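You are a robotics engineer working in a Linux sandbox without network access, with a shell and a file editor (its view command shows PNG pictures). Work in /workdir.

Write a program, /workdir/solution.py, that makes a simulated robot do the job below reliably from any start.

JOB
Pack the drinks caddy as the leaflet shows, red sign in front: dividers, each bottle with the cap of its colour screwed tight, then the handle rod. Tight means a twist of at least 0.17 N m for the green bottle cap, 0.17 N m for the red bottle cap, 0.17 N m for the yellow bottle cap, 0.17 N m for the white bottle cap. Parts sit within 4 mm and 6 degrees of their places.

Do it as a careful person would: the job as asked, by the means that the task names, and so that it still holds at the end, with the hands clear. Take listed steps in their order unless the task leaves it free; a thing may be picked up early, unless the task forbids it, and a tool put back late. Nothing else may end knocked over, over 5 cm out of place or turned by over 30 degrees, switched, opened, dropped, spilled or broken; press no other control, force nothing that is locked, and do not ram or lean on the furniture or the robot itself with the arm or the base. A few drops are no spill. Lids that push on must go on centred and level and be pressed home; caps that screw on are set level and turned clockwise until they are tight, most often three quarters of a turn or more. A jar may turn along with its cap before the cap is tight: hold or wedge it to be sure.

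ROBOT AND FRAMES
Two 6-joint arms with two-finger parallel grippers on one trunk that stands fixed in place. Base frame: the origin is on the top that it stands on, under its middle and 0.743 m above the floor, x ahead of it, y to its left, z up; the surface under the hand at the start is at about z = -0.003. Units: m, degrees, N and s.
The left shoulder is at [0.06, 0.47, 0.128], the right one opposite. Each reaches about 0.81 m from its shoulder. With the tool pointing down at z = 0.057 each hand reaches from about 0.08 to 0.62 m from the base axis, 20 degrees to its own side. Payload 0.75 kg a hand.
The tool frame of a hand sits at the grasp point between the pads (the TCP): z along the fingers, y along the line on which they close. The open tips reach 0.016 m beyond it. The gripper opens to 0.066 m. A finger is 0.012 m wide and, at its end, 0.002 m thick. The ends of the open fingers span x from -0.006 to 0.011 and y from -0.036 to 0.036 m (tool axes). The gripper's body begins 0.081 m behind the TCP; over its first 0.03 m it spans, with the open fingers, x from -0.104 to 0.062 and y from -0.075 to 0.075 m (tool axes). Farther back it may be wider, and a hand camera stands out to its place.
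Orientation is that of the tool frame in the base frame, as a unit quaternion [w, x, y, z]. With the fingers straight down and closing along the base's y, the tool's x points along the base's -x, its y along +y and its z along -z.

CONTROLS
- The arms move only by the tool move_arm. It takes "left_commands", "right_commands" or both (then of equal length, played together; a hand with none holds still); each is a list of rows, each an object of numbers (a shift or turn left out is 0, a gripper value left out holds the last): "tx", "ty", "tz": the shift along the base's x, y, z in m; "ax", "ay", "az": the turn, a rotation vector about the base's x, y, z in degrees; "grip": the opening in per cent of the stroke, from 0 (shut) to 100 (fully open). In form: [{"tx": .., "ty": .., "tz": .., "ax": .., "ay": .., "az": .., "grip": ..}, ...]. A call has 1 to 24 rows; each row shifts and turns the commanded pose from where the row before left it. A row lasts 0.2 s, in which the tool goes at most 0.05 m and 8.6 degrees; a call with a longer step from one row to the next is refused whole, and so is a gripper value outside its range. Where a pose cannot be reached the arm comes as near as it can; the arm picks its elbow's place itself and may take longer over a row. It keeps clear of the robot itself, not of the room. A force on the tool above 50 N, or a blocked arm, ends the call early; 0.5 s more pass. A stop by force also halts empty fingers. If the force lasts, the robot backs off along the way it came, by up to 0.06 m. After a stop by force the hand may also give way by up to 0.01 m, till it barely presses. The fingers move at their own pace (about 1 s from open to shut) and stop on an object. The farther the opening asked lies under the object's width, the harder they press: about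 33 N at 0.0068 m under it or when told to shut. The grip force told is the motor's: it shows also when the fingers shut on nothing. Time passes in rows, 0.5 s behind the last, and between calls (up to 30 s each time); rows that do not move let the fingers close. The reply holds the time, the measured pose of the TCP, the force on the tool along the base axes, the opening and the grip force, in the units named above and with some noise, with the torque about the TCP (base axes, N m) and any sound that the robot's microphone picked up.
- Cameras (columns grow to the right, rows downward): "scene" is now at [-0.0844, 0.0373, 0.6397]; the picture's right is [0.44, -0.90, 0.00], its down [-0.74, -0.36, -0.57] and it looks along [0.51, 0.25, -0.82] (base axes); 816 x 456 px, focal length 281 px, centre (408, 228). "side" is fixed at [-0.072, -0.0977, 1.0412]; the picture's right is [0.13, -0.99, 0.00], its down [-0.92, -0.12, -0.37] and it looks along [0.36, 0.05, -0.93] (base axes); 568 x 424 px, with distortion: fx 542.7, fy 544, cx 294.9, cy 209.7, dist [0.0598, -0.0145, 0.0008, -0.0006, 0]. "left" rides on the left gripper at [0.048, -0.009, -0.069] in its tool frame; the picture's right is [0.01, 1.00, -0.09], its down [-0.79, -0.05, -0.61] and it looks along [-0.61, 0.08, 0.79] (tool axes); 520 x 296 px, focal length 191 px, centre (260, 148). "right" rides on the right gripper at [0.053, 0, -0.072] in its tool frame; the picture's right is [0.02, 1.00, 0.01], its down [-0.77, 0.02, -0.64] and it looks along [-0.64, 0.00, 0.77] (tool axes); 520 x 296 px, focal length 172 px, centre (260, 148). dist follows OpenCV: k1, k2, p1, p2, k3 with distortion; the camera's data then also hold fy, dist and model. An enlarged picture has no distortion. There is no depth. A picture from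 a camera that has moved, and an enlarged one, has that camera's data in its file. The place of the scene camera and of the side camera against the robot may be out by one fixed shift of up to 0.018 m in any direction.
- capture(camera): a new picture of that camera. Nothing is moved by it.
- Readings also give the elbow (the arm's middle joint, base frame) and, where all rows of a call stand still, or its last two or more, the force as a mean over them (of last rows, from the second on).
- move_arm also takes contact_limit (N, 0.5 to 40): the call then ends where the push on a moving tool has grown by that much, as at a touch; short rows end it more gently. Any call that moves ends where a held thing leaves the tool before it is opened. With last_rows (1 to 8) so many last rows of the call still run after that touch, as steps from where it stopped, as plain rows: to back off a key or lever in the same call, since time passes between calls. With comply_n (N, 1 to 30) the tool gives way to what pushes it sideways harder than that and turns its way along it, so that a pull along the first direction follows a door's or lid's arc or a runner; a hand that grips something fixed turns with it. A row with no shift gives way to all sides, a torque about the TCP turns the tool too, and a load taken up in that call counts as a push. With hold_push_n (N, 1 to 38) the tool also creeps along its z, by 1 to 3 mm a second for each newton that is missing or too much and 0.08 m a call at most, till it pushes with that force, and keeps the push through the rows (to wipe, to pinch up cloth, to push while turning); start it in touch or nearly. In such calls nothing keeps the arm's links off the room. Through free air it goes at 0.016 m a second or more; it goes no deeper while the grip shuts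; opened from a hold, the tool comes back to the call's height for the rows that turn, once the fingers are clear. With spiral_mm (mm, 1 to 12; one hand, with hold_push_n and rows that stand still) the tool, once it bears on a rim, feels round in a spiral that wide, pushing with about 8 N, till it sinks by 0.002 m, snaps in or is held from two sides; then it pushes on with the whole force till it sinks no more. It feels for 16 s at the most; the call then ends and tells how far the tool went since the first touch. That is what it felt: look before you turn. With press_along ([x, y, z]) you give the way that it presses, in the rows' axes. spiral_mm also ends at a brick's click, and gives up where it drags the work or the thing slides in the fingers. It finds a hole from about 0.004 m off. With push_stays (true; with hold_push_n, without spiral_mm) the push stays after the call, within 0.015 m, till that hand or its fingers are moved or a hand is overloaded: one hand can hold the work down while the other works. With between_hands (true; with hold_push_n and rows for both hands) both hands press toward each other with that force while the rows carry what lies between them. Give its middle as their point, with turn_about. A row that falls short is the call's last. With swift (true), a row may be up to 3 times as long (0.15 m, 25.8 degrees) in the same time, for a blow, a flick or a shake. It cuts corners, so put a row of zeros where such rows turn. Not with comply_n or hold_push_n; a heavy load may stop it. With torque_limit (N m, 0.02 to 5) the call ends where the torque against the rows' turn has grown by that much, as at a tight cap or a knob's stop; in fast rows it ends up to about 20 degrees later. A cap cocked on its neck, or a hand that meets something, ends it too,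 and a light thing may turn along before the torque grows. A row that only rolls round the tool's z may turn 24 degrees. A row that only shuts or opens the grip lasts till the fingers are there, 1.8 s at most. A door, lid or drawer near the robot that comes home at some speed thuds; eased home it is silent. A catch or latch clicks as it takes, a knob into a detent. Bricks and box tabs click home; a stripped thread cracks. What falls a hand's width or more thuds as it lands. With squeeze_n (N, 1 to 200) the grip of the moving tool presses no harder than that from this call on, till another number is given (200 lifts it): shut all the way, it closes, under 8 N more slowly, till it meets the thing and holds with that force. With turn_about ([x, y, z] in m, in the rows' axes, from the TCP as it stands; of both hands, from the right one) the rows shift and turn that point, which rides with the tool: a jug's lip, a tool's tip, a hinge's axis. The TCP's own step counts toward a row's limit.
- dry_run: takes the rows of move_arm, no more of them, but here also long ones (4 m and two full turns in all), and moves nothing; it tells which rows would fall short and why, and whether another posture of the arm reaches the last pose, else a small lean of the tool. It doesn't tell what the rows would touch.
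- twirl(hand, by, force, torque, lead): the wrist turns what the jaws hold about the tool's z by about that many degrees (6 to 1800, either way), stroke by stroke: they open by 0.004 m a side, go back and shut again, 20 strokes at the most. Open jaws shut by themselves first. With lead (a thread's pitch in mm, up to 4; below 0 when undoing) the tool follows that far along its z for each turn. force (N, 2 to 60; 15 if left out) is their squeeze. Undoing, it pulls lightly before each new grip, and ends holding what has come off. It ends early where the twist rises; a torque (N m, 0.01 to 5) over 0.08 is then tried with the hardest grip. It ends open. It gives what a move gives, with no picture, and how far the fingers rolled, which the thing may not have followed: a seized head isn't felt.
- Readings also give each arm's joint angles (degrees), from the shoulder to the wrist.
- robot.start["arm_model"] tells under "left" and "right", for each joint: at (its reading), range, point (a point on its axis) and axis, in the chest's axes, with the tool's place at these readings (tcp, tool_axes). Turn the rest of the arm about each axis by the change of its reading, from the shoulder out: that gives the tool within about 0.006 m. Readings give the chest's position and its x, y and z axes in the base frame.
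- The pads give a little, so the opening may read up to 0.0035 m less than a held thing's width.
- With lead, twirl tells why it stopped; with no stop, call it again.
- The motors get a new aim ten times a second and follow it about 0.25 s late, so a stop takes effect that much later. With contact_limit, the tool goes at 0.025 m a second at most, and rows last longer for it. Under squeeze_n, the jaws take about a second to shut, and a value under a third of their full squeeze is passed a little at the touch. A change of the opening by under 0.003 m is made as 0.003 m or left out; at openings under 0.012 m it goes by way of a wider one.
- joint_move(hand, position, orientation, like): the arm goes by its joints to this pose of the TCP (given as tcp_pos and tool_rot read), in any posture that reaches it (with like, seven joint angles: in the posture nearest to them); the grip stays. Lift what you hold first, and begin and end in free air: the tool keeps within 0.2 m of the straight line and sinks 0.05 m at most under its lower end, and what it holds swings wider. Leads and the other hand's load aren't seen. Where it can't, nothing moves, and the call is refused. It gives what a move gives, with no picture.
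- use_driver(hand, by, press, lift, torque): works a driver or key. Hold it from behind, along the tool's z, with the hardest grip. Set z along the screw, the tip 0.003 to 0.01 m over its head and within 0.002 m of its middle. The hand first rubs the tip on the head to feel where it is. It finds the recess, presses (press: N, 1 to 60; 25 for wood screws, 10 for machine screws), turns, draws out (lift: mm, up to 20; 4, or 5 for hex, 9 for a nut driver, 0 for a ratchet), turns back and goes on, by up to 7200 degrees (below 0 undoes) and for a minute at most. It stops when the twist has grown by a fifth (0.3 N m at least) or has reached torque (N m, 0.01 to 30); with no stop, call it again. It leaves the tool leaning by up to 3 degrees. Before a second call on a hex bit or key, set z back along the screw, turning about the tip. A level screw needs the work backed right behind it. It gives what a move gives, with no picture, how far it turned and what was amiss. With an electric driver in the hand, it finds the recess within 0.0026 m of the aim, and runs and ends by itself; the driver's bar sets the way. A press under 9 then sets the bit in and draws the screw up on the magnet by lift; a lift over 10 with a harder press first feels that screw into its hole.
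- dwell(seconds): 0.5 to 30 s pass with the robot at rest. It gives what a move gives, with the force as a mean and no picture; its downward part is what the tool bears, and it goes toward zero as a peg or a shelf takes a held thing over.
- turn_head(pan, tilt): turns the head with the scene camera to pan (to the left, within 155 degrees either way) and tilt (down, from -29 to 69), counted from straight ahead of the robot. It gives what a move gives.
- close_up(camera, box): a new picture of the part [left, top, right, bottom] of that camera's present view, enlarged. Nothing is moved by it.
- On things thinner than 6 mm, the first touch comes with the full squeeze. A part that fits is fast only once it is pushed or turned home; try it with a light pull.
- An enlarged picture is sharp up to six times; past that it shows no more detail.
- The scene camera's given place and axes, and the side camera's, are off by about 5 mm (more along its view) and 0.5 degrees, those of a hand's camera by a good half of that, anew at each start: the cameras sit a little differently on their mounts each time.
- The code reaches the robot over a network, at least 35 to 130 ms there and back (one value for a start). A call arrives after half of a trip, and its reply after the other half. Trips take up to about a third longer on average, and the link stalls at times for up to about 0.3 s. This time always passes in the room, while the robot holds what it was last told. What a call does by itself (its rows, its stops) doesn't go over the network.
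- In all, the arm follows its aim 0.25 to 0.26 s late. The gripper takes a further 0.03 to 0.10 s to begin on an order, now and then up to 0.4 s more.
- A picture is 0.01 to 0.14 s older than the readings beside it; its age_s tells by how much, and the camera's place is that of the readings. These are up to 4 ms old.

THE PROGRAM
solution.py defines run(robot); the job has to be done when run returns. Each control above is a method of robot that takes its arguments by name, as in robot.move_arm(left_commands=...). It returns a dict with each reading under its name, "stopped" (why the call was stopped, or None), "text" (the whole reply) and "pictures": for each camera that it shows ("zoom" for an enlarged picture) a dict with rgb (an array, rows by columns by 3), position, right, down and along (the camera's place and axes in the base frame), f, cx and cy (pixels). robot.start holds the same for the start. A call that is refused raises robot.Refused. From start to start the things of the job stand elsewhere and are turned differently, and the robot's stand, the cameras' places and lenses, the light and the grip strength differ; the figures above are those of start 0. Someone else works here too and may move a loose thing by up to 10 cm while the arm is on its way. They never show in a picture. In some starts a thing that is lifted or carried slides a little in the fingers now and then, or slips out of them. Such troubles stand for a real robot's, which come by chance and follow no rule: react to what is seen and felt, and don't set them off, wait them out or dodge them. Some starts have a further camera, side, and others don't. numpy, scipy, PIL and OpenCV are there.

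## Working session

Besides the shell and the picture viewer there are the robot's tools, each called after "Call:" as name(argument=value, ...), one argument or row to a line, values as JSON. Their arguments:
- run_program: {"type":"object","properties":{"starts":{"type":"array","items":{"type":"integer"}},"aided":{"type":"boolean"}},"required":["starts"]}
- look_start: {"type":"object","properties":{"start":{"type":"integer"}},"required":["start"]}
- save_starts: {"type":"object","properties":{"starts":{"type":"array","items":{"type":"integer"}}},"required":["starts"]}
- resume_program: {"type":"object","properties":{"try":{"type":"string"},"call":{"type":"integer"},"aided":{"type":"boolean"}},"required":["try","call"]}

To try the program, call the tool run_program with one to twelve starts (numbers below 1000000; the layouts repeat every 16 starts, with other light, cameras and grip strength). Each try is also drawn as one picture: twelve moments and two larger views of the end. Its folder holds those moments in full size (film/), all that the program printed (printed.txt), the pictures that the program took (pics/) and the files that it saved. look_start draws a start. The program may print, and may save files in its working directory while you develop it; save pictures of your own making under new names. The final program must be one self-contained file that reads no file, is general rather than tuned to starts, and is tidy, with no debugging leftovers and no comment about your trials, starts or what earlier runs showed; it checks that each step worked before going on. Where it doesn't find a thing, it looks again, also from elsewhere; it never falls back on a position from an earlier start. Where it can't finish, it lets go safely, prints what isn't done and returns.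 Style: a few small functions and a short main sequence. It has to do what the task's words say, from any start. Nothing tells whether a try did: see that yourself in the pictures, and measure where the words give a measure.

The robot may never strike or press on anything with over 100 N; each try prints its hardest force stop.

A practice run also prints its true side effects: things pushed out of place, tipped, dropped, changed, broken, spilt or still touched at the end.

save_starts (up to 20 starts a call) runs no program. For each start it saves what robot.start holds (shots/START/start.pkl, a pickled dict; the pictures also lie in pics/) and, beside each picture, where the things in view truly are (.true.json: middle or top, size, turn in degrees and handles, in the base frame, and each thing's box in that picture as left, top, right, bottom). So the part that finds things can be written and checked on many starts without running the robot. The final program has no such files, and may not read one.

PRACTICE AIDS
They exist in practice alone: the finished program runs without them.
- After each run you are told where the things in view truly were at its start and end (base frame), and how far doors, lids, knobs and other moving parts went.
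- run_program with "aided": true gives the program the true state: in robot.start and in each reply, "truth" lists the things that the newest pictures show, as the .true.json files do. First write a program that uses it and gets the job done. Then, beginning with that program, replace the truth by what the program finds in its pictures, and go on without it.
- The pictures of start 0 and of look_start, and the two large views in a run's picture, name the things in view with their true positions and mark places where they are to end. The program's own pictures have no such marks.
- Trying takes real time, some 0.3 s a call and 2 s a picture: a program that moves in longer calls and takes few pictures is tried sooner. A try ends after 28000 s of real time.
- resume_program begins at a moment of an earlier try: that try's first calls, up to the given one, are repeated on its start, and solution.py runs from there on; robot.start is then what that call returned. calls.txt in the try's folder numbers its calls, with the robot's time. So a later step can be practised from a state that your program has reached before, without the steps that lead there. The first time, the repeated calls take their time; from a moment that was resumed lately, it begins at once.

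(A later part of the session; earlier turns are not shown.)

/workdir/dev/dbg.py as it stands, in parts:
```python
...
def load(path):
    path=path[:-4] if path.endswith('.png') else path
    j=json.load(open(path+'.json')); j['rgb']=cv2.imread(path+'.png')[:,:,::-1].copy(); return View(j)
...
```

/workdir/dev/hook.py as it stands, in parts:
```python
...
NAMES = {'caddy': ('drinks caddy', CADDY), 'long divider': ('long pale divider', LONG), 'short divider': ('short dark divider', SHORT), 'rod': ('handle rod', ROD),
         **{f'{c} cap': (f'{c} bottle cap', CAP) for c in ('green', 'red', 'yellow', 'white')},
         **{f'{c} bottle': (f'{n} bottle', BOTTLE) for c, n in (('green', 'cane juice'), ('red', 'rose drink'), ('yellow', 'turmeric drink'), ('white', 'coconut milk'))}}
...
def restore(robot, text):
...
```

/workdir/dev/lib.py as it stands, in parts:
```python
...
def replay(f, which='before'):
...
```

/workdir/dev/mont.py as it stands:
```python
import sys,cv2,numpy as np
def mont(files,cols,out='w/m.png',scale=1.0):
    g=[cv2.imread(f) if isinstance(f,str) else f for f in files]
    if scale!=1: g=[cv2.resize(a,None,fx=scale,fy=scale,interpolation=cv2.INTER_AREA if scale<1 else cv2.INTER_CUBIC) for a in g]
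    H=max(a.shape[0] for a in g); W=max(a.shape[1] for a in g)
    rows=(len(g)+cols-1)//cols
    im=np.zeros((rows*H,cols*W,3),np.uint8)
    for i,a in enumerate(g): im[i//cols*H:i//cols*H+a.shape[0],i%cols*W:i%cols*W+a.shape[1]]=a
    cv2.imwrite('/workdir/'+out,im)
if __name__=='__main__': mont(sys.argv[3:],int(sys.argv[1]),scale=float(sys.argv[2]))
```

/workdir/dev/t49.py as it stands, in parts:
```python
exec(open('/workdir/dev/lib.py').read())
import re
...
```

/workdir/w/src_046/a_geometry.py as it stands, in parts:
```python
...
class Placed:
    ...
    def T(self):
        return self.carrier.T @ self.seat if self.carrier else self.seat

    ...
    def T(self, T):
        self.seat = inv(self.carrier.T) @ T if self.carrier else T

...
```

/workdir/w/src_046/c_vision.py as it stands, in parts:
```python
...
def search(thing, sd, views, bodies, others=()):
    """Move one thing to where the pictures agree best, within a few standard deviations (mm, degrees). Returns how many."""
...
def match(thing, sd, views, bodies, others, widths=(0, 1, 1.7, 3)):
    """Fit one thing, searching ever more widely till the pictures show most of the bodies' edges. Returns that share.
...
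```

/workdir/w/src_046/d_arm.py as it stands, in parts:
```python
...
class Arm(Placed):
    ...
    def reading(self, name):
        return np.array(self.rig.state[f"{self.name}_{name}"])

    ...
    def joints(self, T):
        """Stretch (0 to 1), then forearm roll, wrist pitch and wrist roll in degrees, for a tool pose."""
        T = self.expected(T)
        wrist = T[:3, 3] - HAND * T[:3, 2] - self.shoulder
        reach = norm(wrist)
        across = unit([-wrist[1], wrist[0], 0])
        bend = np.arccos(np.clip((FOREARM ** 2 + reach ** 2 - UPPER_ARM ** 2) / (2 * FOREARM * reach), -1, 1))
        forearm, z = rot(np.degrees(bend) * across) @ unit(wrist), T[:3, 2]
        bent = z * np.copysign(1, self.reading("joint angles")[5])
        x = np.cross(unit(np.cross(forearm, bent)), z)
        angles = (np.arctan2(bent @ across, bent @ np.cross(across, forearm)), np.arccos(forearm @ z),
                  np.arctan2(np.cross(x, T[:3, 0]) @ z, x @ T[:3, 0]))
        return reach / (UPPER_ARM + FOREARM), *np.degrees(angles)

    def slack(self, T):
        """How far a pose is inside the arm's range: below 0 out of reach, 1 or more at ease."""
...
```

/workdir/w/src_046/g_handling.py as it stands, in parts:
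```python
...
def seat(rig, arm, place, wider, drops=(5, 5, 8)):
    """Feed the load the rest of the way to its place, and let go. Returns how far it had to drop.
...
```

```bash
cd /workdir && sed -n 453,517p runs/046_start51/log.txt | cut -c1-200 | sed 's/ corr .*//'; echo ======; sed -n 497,563p runs/046_start53/log.txt | cut -c1-200 | sed 's/ corr .*//'
```

```text
#1738 v274 look left caddy 0.74 load 0.80 est [-89.28   0.98 190.33  -0.05] true [-90.   1. 190.   0.] tilt 3
   #1743 feed True -1.1,-15.7,0.3 F6.4 | -1.2,-12.5,0.3 F5.7 | -0.2,-9.2,0.2 F6.8 | -0.2,-4.4,0.3 F6.2 | -0.3,0.5,0.1 F6.1 turn [ 0.18 -0.09 -0.12]
#1745 v276 look left caddy 0.74 load 0.79 est [-69.49   0.87 190.13   0.06] true [-70.01  -0.22 190.     1.  ] tilt 3
   #1746 MOVED rod -1 0 0 0 6
choose rod 0.51 left at [35.13  0.    1.06] z [ 0.5   0.   -0.87] x [ 0.    0.87 -0.5 ] 0.0s
#1754 v278 look left rod 0.79 
choose rod 0.53 left at [35.13  0.    1.06] z [ 0.5   0.   -0.87] x [-0.    0.87 -0.5 ] 0.0s
#1759 v280 look left rod 0.80 
   #1764 feed True 1.9,-9.5,-20.2 F1.1 | 1.8,-9.2,-18.6 F1.3 | 0.3,-7.4,-11.9 F1.0 | -0.7,-4.6,-5.8 F2.7 | -2.0,-2.2,1.3 F2.2 turn [-0.57 -0.13 -0.28]
settle 1 [-1.  -1.   0.2] from [-2.  -2.2  1.3 -0.6 -0.1 -0.3]
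grip 12.6
#1768 v282 look left caddy 0.70 load 0.80 est [-68.36   0.32 190.02   1.01] true [-69.01  -0.2  190.     2.  ] tilt 9
   #1772 feed True 0.1,-12.5,0.3 F6.2 | 0.3,-7.9,0.4 F7.4 | 0.4,-3.6,-0.1 F7.0 | 0.4,0.7,0.2 F7.1 turn [-0.   -0.14  0.2 ]
#1774 v284 look left caddy 0.70 load 0.79 est [-51.23   0.16 190.52  -0.51] true [-53.01   0.07 190.     0.  ] tilt 10
   #1777 feed True -0.6,-8.2,-0.5 F5.1 | 0.2,-4.3,0.1 F8.1 | 0.5,-0.5,-0.0 F8.0 turn [ 0.06 -0.08  0.05]
#1779 v286 look left caddy 0.71 load 0.78 est [-40.09   0.44 190.66  -0.4 ] true [-41.01   0.28 190.     0.  ] tilt 9
   #1782 feed True -0.6,-7.4,0.6 F6.7 | -0.4,-3.0,-0.1 F7.1 | -0.0,1.3,-0.5 F8.5 turn [ 0.2   0.15 -0.06]
#1784 v288 look left caddy 0.73 load 0.75 est [-27.99  -0.06 192.54   0.1 ] true [-30.01   0.48 190.     1.  ] tilt 10
   #1787 feed True 0.9,-7.9,-1.8 F4.8 | 1.1,-4.9,0.1 F7.9 | 1.0,-0.5,-0.3 F7.7 turn [ 0.15 -0.19 -0.03]
#1789 v290 look left caddy 0.73 load 0.77 est [-15.64  -0.3  191.77  -0.13] true [-17.   -0.3 190.    0. ] tilt 9
settle 16 [ 1.7  0.6 -1.1]
#1807 v292 look left caddy 0.74 load 0.75 est [ -0.29  -0.54 190.92  -0.32] true [ -1.    -0.02 190.     0.  ] tilt 9
   #1808 MOVED rod 1 4 0 0 51
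   #1809 MOVED rod 0 18 -1 1 -27
ALIAS rod [-0.2  20.88  0.25] [ 0.   -0.   -0.03]
#1812 v294 look left rod 0.75 
Trouble: the rod is not centred.
#1821 v295 caddy [186.03 -43.64  -1.45] -89.8 moved [ 2.94 -3.38  0.01] [ 0.07 -0.17  0.06] ([0.188, -0.039, 0.101], -90.0)
choose rod 0.97 left at [35.13  0.    1.06] z [ 0.5   0.   -0.87] x [-0.    0.87 -0.5 ] 0.0s
#1826 v297 look left rod 0.77 
choose rod 1.01 left at [35.13  0.    1.06] z [ 0.5   0.   -0.87] x [-0.    0.87 -0.5 ] 0.0s
#1829 v299 look left rod 0.75 
   #1834 feed True -1.2,-11.4,-25.2 F1.3 | 0.6,-10.0,-16.0 F1.2 | 0.7,-7.3,-11.8 F1.8 | 1.0,-2.2,-8.1 F0.9 | 1.4,-1.8,2.0 F1.7 turn [-0.49 -0.38  0.12]
settle 1 [ 0.3 -1.3  1.6] from [ 1.4 -1.8  2.  -0.5 -0.4  0.1]
grip 12.4
#1838 v301 look left caddy 0.73 load 0.80 est [-21.08  -0.25 191.5    0.05] true [-23.   1. 189.   0.] tilt 33
   #1838 feed True  turn [-2.45  0.76 -0.03]
#1840 v303 look left caddy 0.73 load 0.80 est [-20.63  -0.27 191.38   0.09] true [-23.   1. 189.   0.] tilt 33
   #1841 feed True 0.6,1.2,-0.1 F-4.9 turn [-0.27  0.68  0.02]
#1843 v305 look left caddy 0.74 load 0.80 est [-14.3   -0.31 191.7    0.16] true [-16.   1. 190.   0.] tilt 33
settle 15 [ 1.1  0.8 -1.4]
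#1860 v307 look left caddy 0.74 load 0.76 est [ -0.41   0.01 191.06  -0.48] true [ -1.   0. 190.   0.] tilt 34
   #1861 MOVED rod 1 2 0 0 -14
   #1862 MOVED rod -1 7 0 0 28
ALIAS rod [-0.01  9.12 -0.03] [ 0.   -0.   -0.06]
#1865 v309 look left rod 0.75 
Trouble: the rod is not centred.
#1872 v310 caddy [186.28 -43.65  -1.33] -89.7 moved [ 0.28  0.18 -0.03] [-0.02 -0.15  0.1 ] ([0.188, -0.039, 0.101], -90.0)
choose rod 0.97 left at [35.13  0.    1.06] z [ 0.5   0.   -0.87] x [-0.    0.87 -0.5 ] 0.0s
#1877 v312 look left rod 0.74 
choose rod 1.01 left at [35.13  0.    1.06] z [ 0.5   0.   -0.87] x [-0.    0.87 -0.5 ] 0.0s
#1880 v314 look left rod 0.76 
   #1886 feed True 0.9,-12.1,-22.6 F1.8 | 0.5,-9.4,-17.3 F1.1 | 0.5,-6.0,-15.0 F2.1 | 0.2,-3.6,-10.4 F2.6 | 0.4,-2.8,-2.3 F2.8 | 0.1,-1.1,5.2 F1.7 turn [-0.9  -0.14  0.17]
settle 7 [-0.9 -0.   3.3] from [ 0.1 -1.1  5.2 -0.9 -0.1  0.2]
grip 12.6
#1896 v316 look left caddy 0.73 load 0.77 est [ -9.7    0.58 191.92  -0.24] true [-10.   1. 190.   0.] tilt 44
   #1897 feed True -0.2,44.3,0.4 F-8.8 turn [-0.64  0.86  0.23]
#1899 v318 look left caddy 0.73 load 0.77 est [ -7.49   0.06 192.33  -0.49] true [ -8.   1. 190.   0.] tilt 46
   #1899 feed True  turn [-0.76  0.81  0.5 ]
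#1901 v320 look left caddy 0.74 load 0.78 est [ -7.18   0.25 192.42  -0.61] true [ -8.   1. 190.   0.] tilt 46
settle 11 [-0.   0.2 -1.8]
#1914 v322 look left caddy 0.75 load 0.75 est [ -0.47   0.19 191.41  -0.56] true [ -2.   0. 190.   0.] tilt 47
#1919 v324 look left rod 0.73 
DONE est [ -1.26   0.1  189.99  -0.33] true [ -2.   0. 190.   0.] tilt 48 369s
CHECKPOINT 20 1919 time 2053.8
======
#1973 v305 look left caddy 0.73 load 0.80 est [-81.1   -0.05 165.34  -0.14] true [-80.02  -0.6  164.     0.  ] tilt 0
#1975 v307 look left caddy 0.72 load 0.80 est [-81.02   0.06 165.33  -0.24] true [-80.02  -0.6  164.     0.  ] tilt 0
   #1980 feed True 0.1,-17.1,-0.1 F7.1 | -0.8,-12.8,-0.1 F6.7 | -0.4,-8.3,-0.4 F6.0 | -0.7,-4.7,0.3 F5.8 | -1.3,-0.7,0.3 F6.6 turn [-0.12  0.07 -0.16]
#1982 v309 look left caddy 0.73 load 0.82 est [-60.99   0.5  165.08  -0.02] true [-60.03  -0.95 164.     0.  ] tilt 1
   #1983 MOVED caddy -1 -4 0 1 0
choose rod 0.73 left at [30.47  0.    0.92] z [ 0.34  0.   -0.94] x [ 0.01  0.94 -0.34] 0.1s
#1992 v311 look left rod 0.78 
choose rod 0.74 left at [30.47  0.    0.92] z [ 0.34  0.   -0.94] x [ 0.01  0.94 -0.35] 0.0s
#1996 v313 look left rod 0.76 
   #2002 feed True 2.5,-8.0,-23.9 F2.0 | 1.9,-6.9,-18.1 F2.5 | 0.7,-4.2,-13.4 F2.2 | 0.4,-2.9,-8.0 F2.5 | -0.4,-1.7,-1.9 F2.1 | 0.4,-0.9,3.9 F1.1 turn [-0.54 -0.47 -0.11]
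settle 3 [-0.4  0.   2.8] from [ 0.4 -0.9  3.9 -0.5 -0.5 -0.1]
grip 12.1
#2008 v315 look left caddy 0.68 load 0.78 est [-59.71   0.82 164.78   1.42] true [-61.01   0.06 164.     2.  ] tilt 6
   #2011 feed True -1.7,-8.6,-1.0 F9.2 | -1.0,-4.5,-1.0 F8.7 | -0.7,0.4,-1.5 F7.4 turn [0.41 0.31 0.08]
#2013 v317 look left caddy 0.68 load 0.66 est [-48.32   0.07 165.95   0.34] true [-48.01  -0.16 165.     1.  ] tilt 5
   #2016 feed True -1.3,-7.9,-0.9 F7.1 | -0.3,-3.6,0.2 F7.1 | -0.7,0.0,-0.5 F7.1 turn [ 0.12 -0.21  0.27]
#2018 v319 look left caddy 0.70 load 0.75 est [-36.29   0.48 166.2   -0.05] true [-36.99   0.65 165.     0.  ] tilt 5
   #2021 feed True 0.7,-7.0,-0.3 F6.9 | 0.1,-3.1,-0.3 F8.4 | -0.9,1.3,-0.4 F8.2 turn [ 0.17  0.09 -0.16]
#2023 v321 look left caddy 0.70 load 0.78 est [-23.86  -0.03 167.09   0.37] true [-25.     0.44 164.     0.  ] tilt 5
   #2026 feed True 0.2,-6.4,-1.8 F-4.9 | -0.2,-4.6,-0.3 F8.9 | -0.8,-0.6,-0.8 F9.9 turn [ 0.45  0.08 -0.09]
#2028 v323 look left caddy 0.70 load 0.78 est [-13.14   0.38 166.55   0.09] true [-15.     0.26 164.     0.  ] tilt 5
settle 15 [-1.  -0.1 -1.2]
#2045 v325 look left caddy 0.72 load 0.76 est [ -1.43   0.14 165.45  -0.35] true [ -2.     0.03 164.     0.  ] tilt 4
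settle 4 [-0.1 -0.6 -0.5]
#2051 v327 look left caddy 0.71 load 0.76 est [ -1.24   0.44 165.36  -0.25] true [ -1.     0.02 164.     0.  ] tilt 4
   #2052 MOVED rod -1 0 0 0 36
   #2053 MOVED rod -1 16 1 -1 69
   #2054 MOVED rod 0 1 -1 0 23
ALIAS rod [ 0.8  17.98 -0.12] [ 0.   -0.   -0.03]
#2056 v329 look left rod 0.82 
Trouble: the rod is not centred.
#2063 v330 caddy [182.86 -44.39  -8.2 ] -89.8 moved [-1.4  -2.76 -0.16] [-0.12 -0.27  1.97] ([0.19, -0.044, 0.082], -90.0)
choose rod 1.07 left at [30.47  0.    0.92] z [ 0.34  0.   -0.94] x [-0.    0.94 -0.35] 0.0s
#2067 v332 look left rod 0.80 
choose rod 1.11 left at [30.47  0.    0.92] z [ 0.34  0.   -0.94] x [-0.    0.94 -0.35] 0.0s
#2070 v334 look left rod 0.79 
   #2076 feed True -0.7,-8.7,-25.0 F2.4 | -0.8,-6.5,-16.6 F1.2 | -2.6,-4.0,-11.0 F0.8 | -1.1,-2.3,-5.9 F0.4 | -0.5,0.1,-1.4 F2.4 | -0.5,1.0,1.8 F2.3 turn [ 0.08  0.04 -0.18]
grip 12.5
#2079 v336 look left caddy 0.69 load 0.78 est [-18.22   0.07 165.56  -0.55] true [-19.   0. 164.   0.] tilt 130
   #2079 feed True  turn [-1.26 -0.79  0.55]
#2081 v338 look left caddy 0.69 load 0.77 est [-17.91   0.16 165.86  -0.55] true [-19.   0. 164.   0.] tilt 130
   #2083 feed True -0.3,-2.1,0.8 F-3.4 | -0.1,0.2,-0.0 F-1.2 turn [0.02 0.12 0.11]
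#2085 v340 look left caddy 0.69 load 0.78 est [-12.77   0.17 166.31  -0.37] true [-13.   0. 164.   0.] tilt 130
settle 6 [-0.1 -0.4 -1.2]
#2093 v342 look left caddy 0.70 load 0.76 est [ -0.28   0.17 165.72  -0.19] true [ -1.   0. 164.   0.] tilt 129
   #2095 MOVED rod 0 4 0 0 30
ALIAS rod [ 0.06  3.15 -0.08] [ 0.   -0.   -0.19]
#2098 v344 look left rod 0.77 
Trouble: the rod is not centred.
#2105 v345 caddy [183.09 -45.05  -8.09] -89.7 moved [ 0.25  0.8  -0.05] [-0.09  0.05 -0.01] ([0.19, -0.045, 0.082], -90.0)
choose rod 1.07 left at [30.47  0.    0.92] z [ 0.34  0.   -0.94] x [-0.    0.94 -0.35] 0.0s
#2109 v347 look left rod 0.73 
choose rod 1.11 left at [30.47  0.    0.92] z [ 0.34  0.   -0.94] x [-0.    0.94 -0.35] 0.0s
#2112 v349 look left rod 0.74 
   #2117 feed True -1.0,-9.7,-23.6 F0.9 | -0.2,-6.6,-20.8 F2.7 | 0.5,-4.7,-15.0 F3.0 | 0.8,-3.8,-8.6 F2.7 | 0.7,-2.3,0.3 F0.6 turn [-0.27  0.07  0.37]
settle 2 [ 0.3 -0.7  0.6] from [ 0.7 -2.3  0.3 -0.3  0.1  0.4]
grip 12.5
#2122 v351 look left caddy 0.70 load 0.75 est [ -4.87   0.32 165.3   -0.42] true [ -5.   0. 164.   0.] tilt 161
   #2122 feed True  turn [-0.53  1.06  0.42]
#2124 v353 look left caddy 0.70 load 0.75 est [ -5.11   0.38 165.31  -0.4 ] true [ -5.   0. 164.   0.] tilt 161
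   #2124 feed True  turn [-0.64  1.02  0.4 ]
#2126 v355 look left caddy 0.70 load 0.75 est [ -5.08   0.39 165.3   -0.39] true [ -5.   0. 164.   0.] tilt 161
settle 5 [-0.1  0.8 -1. ]
#2133 v357 look left caddy 0.70 load 0.78 est [  0.58   0.09 165.21  -0.19] true [  0.   0. 164.   0.] tilt 162
#2138 v359 look left rod 0.76 
DONE est [  0.53   0.3  164.53   0.01] true [  0.   0. 164.   0.] tilt 165 306s
CHECKPOINT 20 2138 time 2092.1
```

```bash
cd /workdir && grep -n "HOLE_Z.*=\|ROD_END.*=" src/b_shapes.py | head -3; cat > dev/t50.py <<'E'
import glob,re,numpy as np
for d in sorted(glob.glob('/workdir/runs/04[026]_start*')):
    L=open(d+'/log.txt').read().split('CHECKPOINT 19')
    if len(L)<2: continue
    L=L[1].splitlines()
    s=None; rows=[]; second=False; moved=0
    for l in L:
        m=re.match(r'choose rod .* at \[\s*([-\d.]+)',l)
        if m:
            x=float(m[1]); second=x>0; s=x/33 if second else -x/24
        if 'MOVED caddy' in l: moved+=1
        m=re.search(r'est \[([^]]*)\]',l)
        if m and s:
            v=np.array(m[1].split(),float)
            if second: rows.append(f'{v[0]/s:.0f}:{v[1]:.1f},{v[2]/s:.1f}'+'!'*moved+('D' if 'DONE' in l else ''))
            elif moved: rows.append(f'({v[0]/s:.0f}:{v[2]/s:.1f}'+'!'*moved+')')
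            moved=0
    print(d[-2:],' '.join(rows[:14]))
E
python3 dev/t50.py; sed -n 255,311p runs/046_start56/log.txt | cut -c1-200 | sed 's/ corr .*//'
```

```text
89:FLOOR, RIB_TOP, WALL_TOP, POST_X, HOLE_Z, CADDY_TOP = 8.0, 53.4, 55.2, 65.0, 179.0, 195.7
90:DIVIDER_TOP, NECK_TOP, ROD_END = 66.0, 124.0, 83.5
152:            way=(1, 0, 0), tip=(ROD_END, 0, 0), aliases=[pose((x * MM, 0, 0)) for x in range(-27, 28, 3) if x])
32 -63:0.1,179.0 -49:-0.3,178.6 -37:-1.0,179.2 -29:-0.3,179.8 -14:-0.1,179.9 0:-0.1,179.3 -0:-0.1,178.4D
33 -64:-0.3,178.6 -48:-0.3,178.5 -36:-0.2,179.8 -28:-0.5,179.4 -14:-0.0,179.4 0:-0.8,179.4 -0:-0.4,179.7D
35 -63:0.6,178.2 -50:0.0,179.4 -34:0.2,179.9 -26:0.3,179.2 -15:0.9,179.3 -2:0.7,179.2 -1:0.5,179.2 -0:0.7,177.8D
36 -63:-0.0,178.9 -53:-0.0,179.3 -37:-0.1,179.8 -29:-0.5,180.8 -12:-0.0,180.9 -0:0.2,180.3 -2:0.4,179.2D
37 -64:-0.2,179.3 -53:-0.1,178.2 -38:-0.8,181.6 -27:-0.7,180.8 -14:-0.2,181.1 0:-0.3,179.8 -1:-0.1,178.9D
38 -64:0.5,178.4 -49:-0.7,180.0 -37:0.3,179.4 -29:-0.2,179.3 -13:0.1,179.7 -1:0.0,179.0 -1:-0.1,179.0D
41 -64:0.1,178.2 -49:0.3,178.0 -36:0.3,180.5 -28:-0.0,180.3 -14:0.5,179.5 -0:0.6,178.0 -1:0.5,177.6D
42 -64:-0.1,177.9 -54:0.4,179.4 -39:0.4,179.6 -30:0.6,179.3 -13:0.7,179.4 -0:0.7,177.9 -1:0.2,177.8D
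44 -63:-0.1,178.7 -52:-0.2,178.8 -37:0.1,178.8 -25:-0.6,181.0 -14:-0.4,180.1 1:0.1,179.0 -0:0.6,178.5D
45 -64:-0.1,178.7 -49:-0.1,179.3 -37:-0.1,178.3 -29:0.2,179.0 -12:-0.6,180.0 -0:-0.3,179.6 -1:0.1,178.4D
47 -63:-0.6,178.9 -47:0.6,179.8 -35:-1.4,180.0 -24:-0.0,181.9 -15:-0.1,181.2 -0:-0.1,179.5 -10:0.7,179.5 -10:0.7,179.5 -11:0.9,179.4 -0:1.1,178.6 -1:0.7,178.0D
48 -61:0.0,178.7 -49:-0.1,178.9 -36:-0.0,178.3 -27:-0.3,179.8 -13:0.2,179.3 -0:0.1,179.1 -1:0.5,179.0D
49 -64:0.1,178.3 -47:-0.9,179.1 -36:-1.1,179.7 -26:0.2,179.2 -12:1.0,179.1 -2:0.2,178.9 0:-0.1,178.9 1:0.1,178.8D
50 -64:0.0,178.2 -50:0.7,178.6 -38:0.0,178.5 -25:0.1,179.7 -14:0.1,179.8 -1:0.7,178.8 -0:1.0,178.8 -0:0.9,178.2D
51 -64:0.3,178.5 -48:0.2,179.0 -38:0.4,179.1 -26:-0.1,180.9 -15:-0.3,180.1 -0:-0.5,179.3 -20:-0.2,179.9 -19:-0.3,179.8 -13:-0.3,180.1 -0:0.0,179.5 -9:0.6,180.3 -7:0.1,180.7 -7:0.2,180.8 -0:0.2,179.8
52 -65:0.8,179.5 -53:0.2,178.9 -36:-0.6,178.6 -26:0.6,179.7 -14:-0.1,179.3 -2:0.2,179.1 1:-0.0,178.9 -0:-0.1,179.0D
53 -65:0.8,178.5! -52:0.1,179.7 -39:0.5,180.0 -26:-0.0,181.0 -14:0.4,180.4 -2:0.1,179.2 -1:0.4,179.1 -20:0.1,179.3 -19:0.2,179.6 -14:0.2,180.1 -0:0.2,179.5 -5:0.3,179.0 -6:0.4,179.0 -6:0.4,179.0
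54 -63:0.2,178.9 -47:0.1,179.9 -37:-1.1,181.8 -26:-1.0,181.1 -19:-0.9,181.2! -45:0.4,179.9 -34:-0.2,181.5 -26:-0.4,180.1 -17:-0.2,179.8! -2:-0.1,179.6 -1:0.0,179.2 -2:0.0,179.4D
55 (-64:178.8!) -63:-0.4,178.7 -51:-0.1,178.3 -38:-0.2,179.9 -26:0.3,180.3 -19:0.1,180.3! -25:-0.4,177.9!!! -26:-0.3,180.4 -22:0.7,180.0!! -22:-1.1,178.9!!! -22:-0.7,180.3 -20:0.4,180.2! -21:-0.5,178.3!!! -21:-0.5,178.2
56 (-64:178.8!) -63:0.3,178.3 -52:0.3,177.7 -37:0.4,179.9 -28:0.4,180.6 -13:0.1,179.2 0:-0.3,178.8 -0:-0.3,178.4D
57 -66:0.6,178.8 -51:0.2,178.4 -39:0.2,178.6 -25:0.0,180.4 -14:-0.1,180.0 -1:0.2,179.4 -2:0.3,179.1D
58 -63:0.4,179.5 -52:-0.5,178.6 -40:0.7,177.8 -28:0.3,181.4 -22:0.9,180.4!! -36:-0.9,177.3! -38:0.4,179.5 -26:0.3,181.5 -14:-0.3,179.9 -1:-0.1,179.5 -1:0.0,179.4D
59 (-104:179.4!) -63:0.0,178.4 -49:0.3,179.3 -38:0.8,179.0 -28:0.8,179.9 -12:0.7,179.8 -0:0.5,179.8 -1:0.1,176.6D
CHECKPOINT 10 714 time 772.0
choose white cap 0.46 left at [ 0.    0.   12.51] z [ 0.43 -0.25 -0.87] x [ 0.42  0.75 -0.51] 0.5s
#721 v184 look left white cap 0.79 
choose white cap 0.52 left at [ 0.    0.   12.51] z [-0.22  0.13 -0.97] x [-0.47 -0.84  0.27] 0.2s
#724 v185 look left white cap 0.82 
   #729 feed True -4.9,6.1,-19.2 F0.0 | -2.5,1.9,-11.5 F0.1 | -1.3,1.5,-6.3 F-0.4 | -1.0,0.4,-2.8 F0.3 | -0.1,-1.2,0.3 F1.0 turn [ 0.31  0.27 -0.34]
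grip 32.9
#737 v187 look left caddy 0.63 load 0.70 est [  2.61  29.46 178.81   1.87] true [  3.  30. 178. -48.] tilt 6
Trouble: the left arm does not reach that far.
#740 v188 caddy [187.58 -37.78  -4.98] -90.4 moved [0.43 0.95 0.01] [-0.02  0.01 -0.4 ] ([0.179, -0.035, 0.092], -90.0)
#744 v190 look left caddy 0.64 load 0.59 est [  9.95  34.8  179.42  29.93] true [ 10.  34. 179. -15.] tilt 7
Trouble: the left arm does not reach that far.
#747 v191 caddy [187.54 -37.84  -4.98] -90.4 moved [-0.05 -0.06 -0.  ] [-0.02  0.01  0.02] ([0.179, -0.035, 0.092], -90.0)
#751 v193 look left caddy 0.63 load 0.58 est [  0.69  -4.   172.01  31.2 ] true [  1.  -4. 172. -14.] tilt 9
   #754 feed True 11.3,-10.7,-12.2 F11.5 | 6.5,-5.3,-5.5 F10.7 | -0.7,0.5,-1.7 F11.9 turn [ 0.18 -0.05 -0.08]
#756 v195 look left caddy 0.63 load 0.62 est [ 14.2   11.92 172.43  30.69] true [ 15.  12. 173. -15.] tilt 9
Trouble: the left arm does not reach that far.
#759 v196 caddy [187.57 -37.88  -5.  ] -90.4 moved [-0.01 -0.14 -0.01] [-0.02 -0.01 -0.01] ([0.179, -0.035, 0.092], -90.0)
#767 v198 look left caddy 0.68 load 0.64 est [ -6.25  44.02 176.43 -43.64] true [ -7.  43. 173. -89.] tilt 11
   #770 feed True -2.6,-7.9,5.5 F-7.1 | -1.1,-2.6,-3.6 F12.3 | 0.4,1.3,-1.1 F10.7 turn [-0.16  0.28 -0.31]
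#772 v200 look left caddy 0.65 load 0.62 est [ 11.39  31.88 171.49 -43.41] true [ 11.  31. 168. -89.] tilt 6
   #775 feed True -3.7,-9.6,1.0 F11.2 | -0.5,-2.5,0.4 F12.1 | 0.5,0.9,0.7 F10.6 turn [0.05 0.34 0.11]
#777 v202 look left white bottle 0.58 load 0.62 est [ 28.6   24.47 170.54 -44.12] true [ 28.  24. 168. -90.] tilt 6
   #779 feed True -0.1,1.0,-8.5 F2.7 | -0.4,1.2,-0.0 F3.2 turn [-0.71 -0.44  0.16]
#781 v204 look left white bottle 0.59 load 0.59 est [ 30.46  25.24 149.98 -44.35] true [ 30.  25. 147. -90.] tilt 5
   #785 feed True 1.0,-0.5,-5.6 F4.4 | 1.1,0.7,-2.8 F1.6 | 0.7,0.5,-1.3 F1.8 | -0.8,0.1,1.5 F3.5 turn [ 0.32  0.1  -0.14]
#787 v206 look left white bottle 0.61 load 0.60 est [ 28.3   26.19 138.72 -44.62] true [ 28.  26. 137. -90.] tilt 6
   #791 feed False -2.2,-2.3,-12.8 F-4.0 | -4.9,-2.0,-10.9 F-1.4 | -5.5,-1.6,-10.4 F0.9 | -5.3,-0.0,-8.8 F6.2 turn [ 0.52  0.24 -0.84]
#793 v208 look left caddy 0.66 load 0.53 est [ 26.99  31.42 138.33 -43.09] true [ 26.45  31.47 136.   -88.  ] tilt 4
   #794 MOVED caddy -10 -6 0 -8 0
   #797 feed True 9.0,1.2,16.4 F2.2 | 8.7,1.9,11.3 F3.2 | 4.6,1.5,1.1 F1.4 | 0.8,0.3,-0.1 F2.9 turn [-0.1   0.01  0.07]
#799 v210 look left white bottle 0.65 load 0.55 est [ 20.68  37.59 155.46 -38.  ] true [ 20.88  38.28 153.   -83.  ] tilt 4
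   #800 feed True -8.8,-4.1,12.0 F2.7 turn [-1.47  0.42 -1.78]
#802 v212 look left white bottle 0.62 load 0.58 est [ 24.75  33.96 139.67 -43.07] true [ 24.54  33.74 137.   -87.  ] tilt 2
   #808 MOVED caddy -4 -1 0 -3 0
   #808 feed False -6.6,-1.9,-8.3 F-4.6 | -3.4,-1.6,-11.2 F-0.8 | -3.0,-0.9,-11.9 F2.1 | -4.4,-0.0,-11.6 F1.6 | -2.2,0.1,-4.5 F-1.9 | -1.1,-0.1,-4.0 F11.9 turn [ 0.27  0.29 -0.  ]
#810 v214 look left caddy 0.65 load 0.55 est [ 24.87  31.94 135.67 -41.81] true [ 25.28  32.42 133.   -86.  ] tilt 1
   #811 MOVED caddy -7 -2 0 -4 0
   #814 feed True 4.5,-0.5,19.3 F-2.4 | 6.5,1.7,10.4 F3.2 | 4.8,1.7,2.3 F2.9 | -0.4,-0.6,-0.4 F2.6 turn [ 0.08  0.1  -0.01]
#816 v216 look left white bottle 0.63 load 0.57 est [ 20.82  34.92 155.76 -39.63] true [ 21.12  35.18 154.   -84.  ] tilt 3
   #817 feed True -7.7,-3.2,10.0 F3.1 turn [-1.8  -0.04 -1.53]
#819 v218 look left white bottle 0.62 load 0.58 est [ 21.49  31.54 134.96 -42.42] true [ 21.67  33.26 134.   -87.  ] tilt 2
   #820 feed True -1.5,-0.4,0.7 F0.2 turn [-0.44  1.35 -0.  ]
#822 v220 look left caddy 0.66 load 0.59 est [ 30.45  28.05 136.54 -43.91] true [ 30.05  29.42 136.   -89.  ] tilt 4
   #824 feed True 1.0,-0.4,1.0 F3.0 | 0.3,1.1,-6.0 F-0.9 turn [ 1.38  0.47 -0.15]
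#826 v222 look left white bottle 0.59 load 0.65 est [ 29.08  26.93 162.85 -44.35] true [ 29.37  28.19 161.   -89.  ] tilt 6
   #830 feed True -0.8,-0.8,-9.1 F1.1 | -0.8,-0.8,-9.1 F1.7 | -1.7,-3.3,-1.3 F-1.6 | -1.5,-0.4,6.7 F-1.7 turn [-0.8  -0.2   0.08]
#832 v224 look left white bottle 0.61 load 0.59 est [ 27.94  26.49 144.27 -44.75] true [ 27.45  27.64 144.   -89.  ] tilt 5
   #833 feed True -1.0,0.1,2.0 F2.5 turn [-0.5   0.37 -0.51]
#835 v226 look left white bottle 0.61 load 0.62 est [ 26.39  26.61 134.36 -43.59] true [ 26.48  27.36 134.   -88.  ] tilt 5
   #836 feed False -0.6,-0.1,3.9 F5.8 turn [-0.22 -0.17 -0.37]
#838 v228 look left caddy 0.64 load 0.60 est [ 27.33  27.58 130.74 -43.95] true [ 26.89  29.56 130.   -89.  ] tilt 5
   #839 feed True -1.7,0.2,-0.8 F5.3 turn [ 0.48 -0.24 -0.24]
#841 v230 look left white bottle 0.67 load 0.57 est [ 26.15  28.4  129.41 -43.77] true [ 25.93  29.28 128.   -89.  ] tilt 5
#845 v232 look left white cap 0.53 
DONE est [ 25.99  26.59 127.15 -43.55] true [ 26.3   26.86 125.   -88.  ] tilt 0 270s
CHECKPOINT 11 845 time 902.9
```

```bash
cd /workdir && cat dev/lib.py | head -60; ls runs/046_start56 | grep -E "k(18|19|20)"
```

```text
import glob,pickle,sys,os
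src=''.join(open(f).read() for f in sorted(glob.glob('/workdir/src/*.py')))+open('/workdir/dev/hook.py').read()
exec(compile(src,'solution','exec'))
def overlay(view,bodies,others=(),k=1.0,tag=''):
    im = cv2.resize(view.rgb[:, :, ::-1].copy(), None, fx=k, fy=k, interpolation=cv2.INTER_CUBIC)
    for n, b in enumerate(bodies):
        for p in view.project(b.world(b.shape.points[view.edges(b, [*bodies, *others])])):
            cv2.circle(im, tuple(np.int32(((p + 0.5) * k - 0.5) * 16)), 10, [(255, 0, 0), (0, 255, 0), (255, 0, 255), (255, 255, 0)][n % 4], -1, cv2.LINE_AA, 4)
    cv2.putText(im, tag, (5, 18), 0, 0.6, (0, 255, 255), 2)
    return im
sys.path.insert(0,'/workdir/dev')
from mont import mont
import json
def fake(n, canonical=True):
    class Rb: start=pickle.load(open(f'/workdir/shots/{n}/start.pkl','rb'))
    rig=Rig(Rb); truth={}
    for f in glob.glob(f'/workdir/shots/{n}/pics/*.true.json'):
        d=json.load(open(f)); d=d if isinstance(d,list) else d['things']
        truth.update({t['name']:t for t in d})
    for k,b in true_bodies(truth.values()).items():
        p=rig.parts[k]; p.T,p.scale,p.known=b.T,b.scale,True
    if canonical: rig.caddy.T=raised(CADDY_SPOT,rig.caddy.T[2,3])
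    for a in rig.arms: a.seat=pose((0.2,0.36*a.side,0.27),rot(0,0,-75*a.side)@DOWN)
    return rig
def replay(f, which='before'):
    d=pickle.load(open(f,'rb')); shots=[{**s,'rgb':cv2.imdecode(s['rgb'],1)} for s in d['shots']]
    class Rb:
        def close_up(self,**k): return {'stopped':None,'pictures':{'zoom':shots[-1 if k['camera']==d['args'][0] else 0]}}
    rig=restore(Rb(), d[which]); rig.state['truth']=d['truth'] or []
    arm=getattr(rig,d['args'][0]); other=[a for a in rig.arms if a is not arm][0]
    views=[View(s,a.camera,[x.hand() for x in rig.arms]) for s,a in zip(shots[::-1],(arm,other))]
    return rig,arm,rig.parts[d['args'][1]],views,d
k181.pkl
k183.pkl
k184.pkl
k185.pkl
k187.pkl
k190.pkl
k193.pkl
k195.pkl
k198.pkl
k200.pkl
k202.pkl
k204.pkl
k206.pkl
k208.pkl
```

```bash
cd /workdir/w && cat > ../dev/t51.py <<'E'
exec(open('/workdir/dev/lib.py').read())
import builtins; P=builtins.print
for k in (185,187,190,193,195,198,200,202,204,206,208,212,214,226,230):
    rig,arm,t,v,d=replay(f'/workdir/runs/046_start56/k{k}.pkl','after')
    P(k,np.array(arm.joints(arm.T)),round(arm.slack(arm.T),2),arm.reading('joint angles'),arm.error[0]*1000,arm.error[1],arm.T[:3,3]*1000,arm.T[:3,2])
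E
python3 ../dev/t51.py; grep -h "choose .* cap" /workdir/runs/04[026]_start*/log.txt | awk '{print $2,$5,$4}' | sort | awk '{a[$1" "$2]=a[$1" "$2]" "$3} END{for(k in a) print k, a[k]}'
```

```text
185 [  0.7   -1.14  72.4  -23.24] 2.47 [ 62.4  15.9   0.  102.4   1.1  72.4  23.2] [10.04 -5.6   0.57] [1.86 5.36 7.94] [236.84 137.9   62.97] [-0.22  0.16 -0.96]
187 [   0.91   -7.89   80.07 -122.28] 1.29 [ 70.4  26.8   0.   60.9   8.   80.1 122.2] [6.75 2.06 2.86] [-1.08  5.53  8.16] [219.35 -36.84 190.26] [-0.11 -0.27 -0.95]
190 [   0.97    5.21   97.98 -156.59] 0.23 [ 75.3  38.2   0.   38.9  -5.2  97.9 156.5] [8.19 2.8  0.66] [-1.47  4.44  7.16] [222.89 -47.1  196.66] [ 0.04 -0.08 -1.  ]
193 [   0.96    4.36   98.35 -161.23] 0.34 [ 78.7  35.8   0.   44.4  -4.3  98.2 161.2] [7.44 2.88 1.52] [-0.95  4.36  7.65] [184.84 -38.92 189.62] [ 0.   -0.02 -1.  ]
195 [   0.98    3.98  103.84 -159.34] 0.01 [ 77.2  42.7   0.   31.8  -3.9 103.6 159.3] [7.56 4.21 0.66] [-1.44  3.99  7.15] [200.66 -52.09 189.96] [ 0.01 -0.04 -1.  ]
198 [  0.97   3.54 100.22  98.83] 0.3 [ 73.1  37.6   0.   40.9  -3.6 100.2 -99. ] [8.99 2.97 1.6 ] [-1.04  4.68  7.1 ] [234.29 -29.33 191.1 ] [-0.02 -0.02 -1.  ]
200 [ 0.97  8.66 99.77 96.02] 0.18 [ 76.9  40.1   0.   37.5  -8.7  99.6 -96.1] [8.56 3.27 0.35] [-1.5   4.65  7.26] [220.16 -46.93 186.45] [ 0.08 -0.02 -1.  ]
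202 [  0.99  10.05 104.01  96.13] -0.11 [ 78.5  46.3   0.   26.2 -10.  103.8 -96.2] [8.39 4.53 0.3 ] [-1.8   4.7   6.99] [212.09 -63.77 185.8 ] [ 0.1  -0.04 -0.99]
204 [ 0.98 10.85 99.06 95.67] 0.04 [ 78.8  44.9   0.   32.9 -10.9  98.9 -95.7] [ 7.89  4.19 -0.89] [-1.99  4.34  7.39] [212.39 -66.01 164.61] [ 0.12 -0.03 -0.99]
206 [ 0.97  9.95 94.22 95.01] 0.26 [ 78.5  42.6   0.   39.4 -10.1  94.3 -95. ] [ 7.99  3.9  -0.52] [-1.78  4.52  7.64] [213.29 -64.2  153.78] [ 0.11 -0.04 -0.99]
208 [ 0.98 17.06 96.93 93.18] 0.14 [ 80.7  44.8   0.   36.1 -17.1  96.9 -93.3] [ 8.19  4.12 -2.08] [-2.51  4.27  7.34] [215.19 -65.48 153.22] [ 0.22  0.01 -0.98]
212 [  0.99  16.65 101.92  99.65] -0.06 [ 81.7  48.8   0.   28.2 -16.7 102.1 -99.7] [ 7.94  3.82 -1.93] [-2.2   4.17  7.13] [203.74 -70.78 154.47] [ 0.2   0.03 -0.98]
214 [  0.99  16.55 101.7  100.36] -0.06 [  82.5   48.9    0.    28.9  -16.6  101.5 -100.4] [ 7.79  3.63 -1.83] [-2.16  4.11  6.97] [195.89 -73.57 150.27] [ 0.2   0.03 -0.98]
226 [  0.99  10.45 103.08 107.19] -0.12 [  81.8   50.1    0.    25.4  -10.4  103.1 -107.3] [ 7.13  4.32 -3.42] [-0.87  4.51  7.  ] [181.73 -77.68 150.58] [ 0.1   0.01 -1.  ]
230 [  0.98   9.92  98.33 106.99] 0.04 [  81.6   47.1    0.    32.6   -9.9   98.4 -107. ] [ 7.56  2.89 -0.47] [-1.14  4.24  7.08] [183.06 -77.91 145.03] [ 0.1  -0.01 -0.99]
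white left  0.35 0.38 0.40 0.43 0.45 0.46 0.47 0.47 0.48 0.50 0.51 0.51 0.52 0.52 0.52 0.53 0.53 0.53 0.53 0.53 0.53 0.54 0.55 0.55 0.55 0.55 0.55 0.55 0.56 0.56 0.56 0.56 0.57 0.57 0.58 0.59 0.59 0.59 0.61 0.61 0.61 0.61 0.62 0.63 0.63 0.64
yellow left  0.51 0.54 0.56 0.60 0.60 0.60 0.60 0.62 0.63 0.63 0.63 0.64 0.64 0.64 0.64 0.64 0.65 0.65 0.65 0.66 0.66 0.67 0.67 0.67 0.67 0.67 0.67 0.67 0.68 0.68 0.68 0.69 0.69 0.69 0.70 0.70 0.71 0.71 0.71 0.71 0.71 0.71 0.71 0.72 0.72 0.73
green left  0.59 0.61 0.63 0.64 0.65 0.66 0.66 0.66 0.66 0.66 0.66 0.66 0.67 0.67 0.67 0.67 0.67 0.68 0.68 0.68 0.68 0.68 0.68 0.68 0.69 0.69 0.69 0.69 0.70 0.70 0.70 0.70 0.70 0.71 0.71 0.71 0.71 0.71 0.71 0.72 0.72 0.72 0.73 0.73 0.73 0.73 0.76
white right  0.25 0.34 0.37 0.41
red left  0.55 0.56 0.56 0.56 0.57 0.57 0.58 0.58 0.58 0.58 0.58 0.58 0.58 0.59 0.59 0.59 0.59 0.59 0.59 0.59 0.59 0.60 0.60 0.61 0.61 0.61 0.61 0.61 0.61 0.61 0.61 0.61 0.61 0.61 0.61 0.62 0.62 0.62 0.63 0.63 0.63 0.63 0.63 0.63 0.63 0.66
```

```bash
cd /workdir/w && cat > ../dev/t52.py <<'E'
exec(open('/workdir/dev/lib.py').read())
import builtins,re; P=builtins.print
for dd in sorted(glob.glob('/workdir/runs/046_start*')):
    out={}
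    for f in sorted(glob.glob(dd+'/k*.pkl')):
        d=pickle.load(open(f,'rb'))
        s=pickle.loads(zlib.decompress(base64.b64decode(d['after'])))
        ld=[a[3] for a in s['arms'] if a[3] and 'cap' in a[3]]
        if not ld: continue
        rig=restore(None,d['after']); cap=rig.parts[ld[0]]
        t={x['name']:x for x in d['truth']}.get(NAMES[cap.name][0])
        z=cap.seat[:3,2]
        out.setdefault(cap.name,[]).append(f"{np.degrees(np.arcsin(z[0])):.0f},{np.degrees(np.arcsin(z[1])):.0f}:{np.degrees(np.arccos(cap.T[2,2])):.0f}/{t and t['tilt']}")
    for k,v in out.items(): P(dd[-2:],k[0],' '.join(v[:10]))
E
python3 ../dev/t52.py; cd /workdir; python3 dev/mont.py 2 1 runs/046_start56/v18[67]* runs/046_start56/v19[23]*
```

```text
48 g 3,-0:7/7 1,0:2/0 -3,-0:4/3 -3,-0:0/6 -3,-1:1/7 -8,-1:5/1
48 r -15,2:1/2 -13,2:1/2 -19,4:8/3 -19,4:2/3 -19,5:1/5 -19,5:1/4 -19,5:1/4 -19,5:1/4 -19,5:0/5 -19,5:1/5
48 y -2,3:5/2 -1,5:1/5 -1,7:2/5 0,7:1/5 1,8:2/4 1,8:1/5 0,8:1/5
48 w -28,-0:1/2 -28,0:1/3 -33,1:6/3 -33,1:1/2 -33,1:1/2 -34,1:2/1
49 g 2,-0:3/4 0,-0:1/1 1,-0:1/1 1,-0:0/1 2,0:1/1 1,-1:1/1
49 r -19,4:7/2 -18,5:2/5 -19,5:2/5 -18,5:1/5 -18,6:0/5 -18,6:1/5
49 y 1,1:1/0 2,0:1/1 1,1:2/2 2,-0:1/1 2,1:1/1 1,-2:3/1 0,-2:4/1
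49 w 17,-0:4/6 18,1:1/5 20,2:3/4 20,2:2/4 20,2:1/5 21,2:1/4 23,2:2/4 21,2:1/5 22,6:4/1 23,8:4/2
50 g 1,-1:0/0 1,-1:1/1 1,-1:0/1 2,-1:1/1 2,-1:1/2 2,-1:0/1
50 r -13,-0:3/2 -12,-1:0/2 -13,-0:2/3 -12,-0:1/2 -12,-0:0/2 -10,-0:2/1
50 y -0,-0:1/1 -1,0:1/0 -0,-1:1/0 -1,-1:0/1 -6,0:5/1 -6,1:1/5 -7,1:1/4
50 w 27,1:4/1 30,1:4/5 32,2:3/2 33,2:1/2 32,3:1/3 32,4:1/3
51 g 0,1:1/1 0,0:1/1 -1,1:1/2 1,1:2/1 -6,0:6/2 -6,-0:1/6 -6,-1:1/5
51 r 11,-1:5/6 11,-0:1/1 11,-0:1/1 11,-0:0/1 8,-0:3/1 8,-0:1/3
51 y -5,1:6/1 -4,3:1/5 -2,5:3/5 -1,6:1/5 -1,6:1/6 -1,7:1/5 -1,7:0/6
51 w 17,0:2/0 18,1:2/2 20,1:2/3 20,1:1/5 20,0:0/5 20,-0:1/6
52 g 1,1:2/1 1,1:1/2 1,1:1/1 1,1:1/1 -1,1:2/1 1,1:1/2 2,1:2/1 1,1:0/1 -1,1:2/1 0,1:1/1
52 r 15,-0:1/1 14,-0:0/1 13,-0:1/2 14,-1:1/2 13,-1:1/1 13,-2:1/1
52 y 2,-1:2/1 2,-1:2/2 2,-1:1/1 2,-2:1/1 3,-2:1/1 3,-2:1/1
52 w 19,1:5/1 17,1:2/4 17,1:1/1 17,2:1/2 17,2:1/2 18,2:1/2
53 g 1,0:2/2 0,0:1/1 1,-0:1/0 -6,0:8/2 -6,1:1/6 -6,2:1/5
53 r 15,1:2/1 18,0:3/2 16,1:2/2 16,1:0/1 15,1:1/1 15,1:1/1
53 y -1,0:3/2 -1,-0:1/1 -0,0:2/1 2,-1:2/1 -2,-1:4/3 -1,-1:0/1 -1,-1:0/1
53 w 19,-1:4/2 16,-1:4/5 17,-1:2/1 17,-1:0/2 16,-2:1/3 17,-1:1/2
54 g -7,1:8/2 -6,2:2/6 -6,3:0/6 -5,3:1/6 -5,2:1/5 -6,3:1/5
54 r -15,-0:2/3 -16,-2:3/3 -17,-2:2/3 -15,-1:2/2 -14,-0:0/3 -14,-0:0/2
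54 y 2,1:3/3 3,1:2/1 0,1:2/1 -1,1:2/2 -1,0:1/2 -2,2:1/2 -5,1:4/2
54 w -28,-0:0/2 -29,0:1/3 -29,1:1/3 -29,1:2/3 -29,1:1/3 -28,3:2/1
55 g 1,-1:2/3 0,-1:1/2 1,-1:1/1 1,-1:0/1 0,-2:1/1 0,-3:1/1
55 r -13,-0:4/4 -12,-0:0/2 -14,-1:2/3 -13,-0:0/2 -12,0:1/2 -12,0:1/2
55 y 1,1:0/0 2,0:1/1 1,0:0/0 1,-0:1/1 1,-1:1/2 2,-0:1/1 2,-0:1/1
55 w 18,-1:5/2 20,-1:1/5 20,-1:1/4 20,-0:1/5 20,-0:0/5 19,-0:1/5
56 g -7,3:9/3 -7,3:1/6 -7,3:1/6 -7,3:1/6 -6,3:0/6 -6,3:1/5
56 r 12,-1:3/1 14,-0:1/2 14,-0:1/1 14,1:1/1 14,0:1/0 13,-1:2/0
56 y -7,1:8/3 -6,1:2/5 -7,2:1/6 -6,4:2/6 -3,4:3/7 -1,2:3/5 -2,-1:4/4 -3,-1:1/1 -3,-1:0/1 -2,-1:1/1
56 w 4,-1:14/6 1,-0:4/7 1,-0:0/9 -0,0:2/9 4,2:5/11 5,3:1/6 6,4:1/6 5,3:1/5 12,1:7/6 13,1:2/4
57 g 1,0:1/1 0,-0:1/1 1,0:0/1 1,0:1/1 -0,-0:2/1 -2,-1:3/1
57 r -15,-0:1/1 -14,-1:1/1 -15,-1:1/2 -14,-0:0/2 -13,-0:0/2 -10,0:2/0
57 y 0,-1:2/1 -1,-0:0/1 1,-0:2/2 0,-0:2/1 -1,-0:3/1 -1,0:1/2 -0,2:1/1
57 w -29,-0:1/1 -29,-0:1/3 -29,-0:1/2 -29,-0:1/3 -33,1:5/3 -33,3:2/1
58 g -0,-0:2/1 -0,-1:0/1 -1,-1:1/1 1,-0:1/1 1,0:1/2 2,0:1/1
58 r -16,1:2/3 -16,0:1/1 -16,-0:1/3 -16,-0:0/2 -16,-0:1/1 -15,-0:1/1
58 y -0,-0:1/1 -0,-0:1/1 0,-0:0/2 0,-0:0/2 1,-1:1/1 2,-1:2/0
58 w 20,-1:4/0 20,-2:1/4 18,-2:1/4 18,-1:0/3 16,-1:2/1 20,-1:4/2 21,-0:3/1 22,0:1/1 23,0:1/1
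59 g 0,0:1/2 -1,0:0/1 -7,0:6/1 -6,0:1/5 -7,0:1/5 -7,0:1/6 -7,0:1/6 -6,0:1/6 -6,0:1/5 -11,0:5/0
59 r -15,-0:3/2 -15,-1:0/1 -15,-1:2/2 -15,-0:2/2 -15,-0:1/2 -15,-1:1/1
59 y 0,0:1/1 0,0:0/0 -0,-0:1/1 -1,0:1/2 -1,-0:1/2 -2,-1:1/1 -3,-1:0/2
59 w 19,-0:4/0 16,-1:3/5 7,-3:8/0 16,-3:9/8 19,-2:4/3 21,-2:2/2
```

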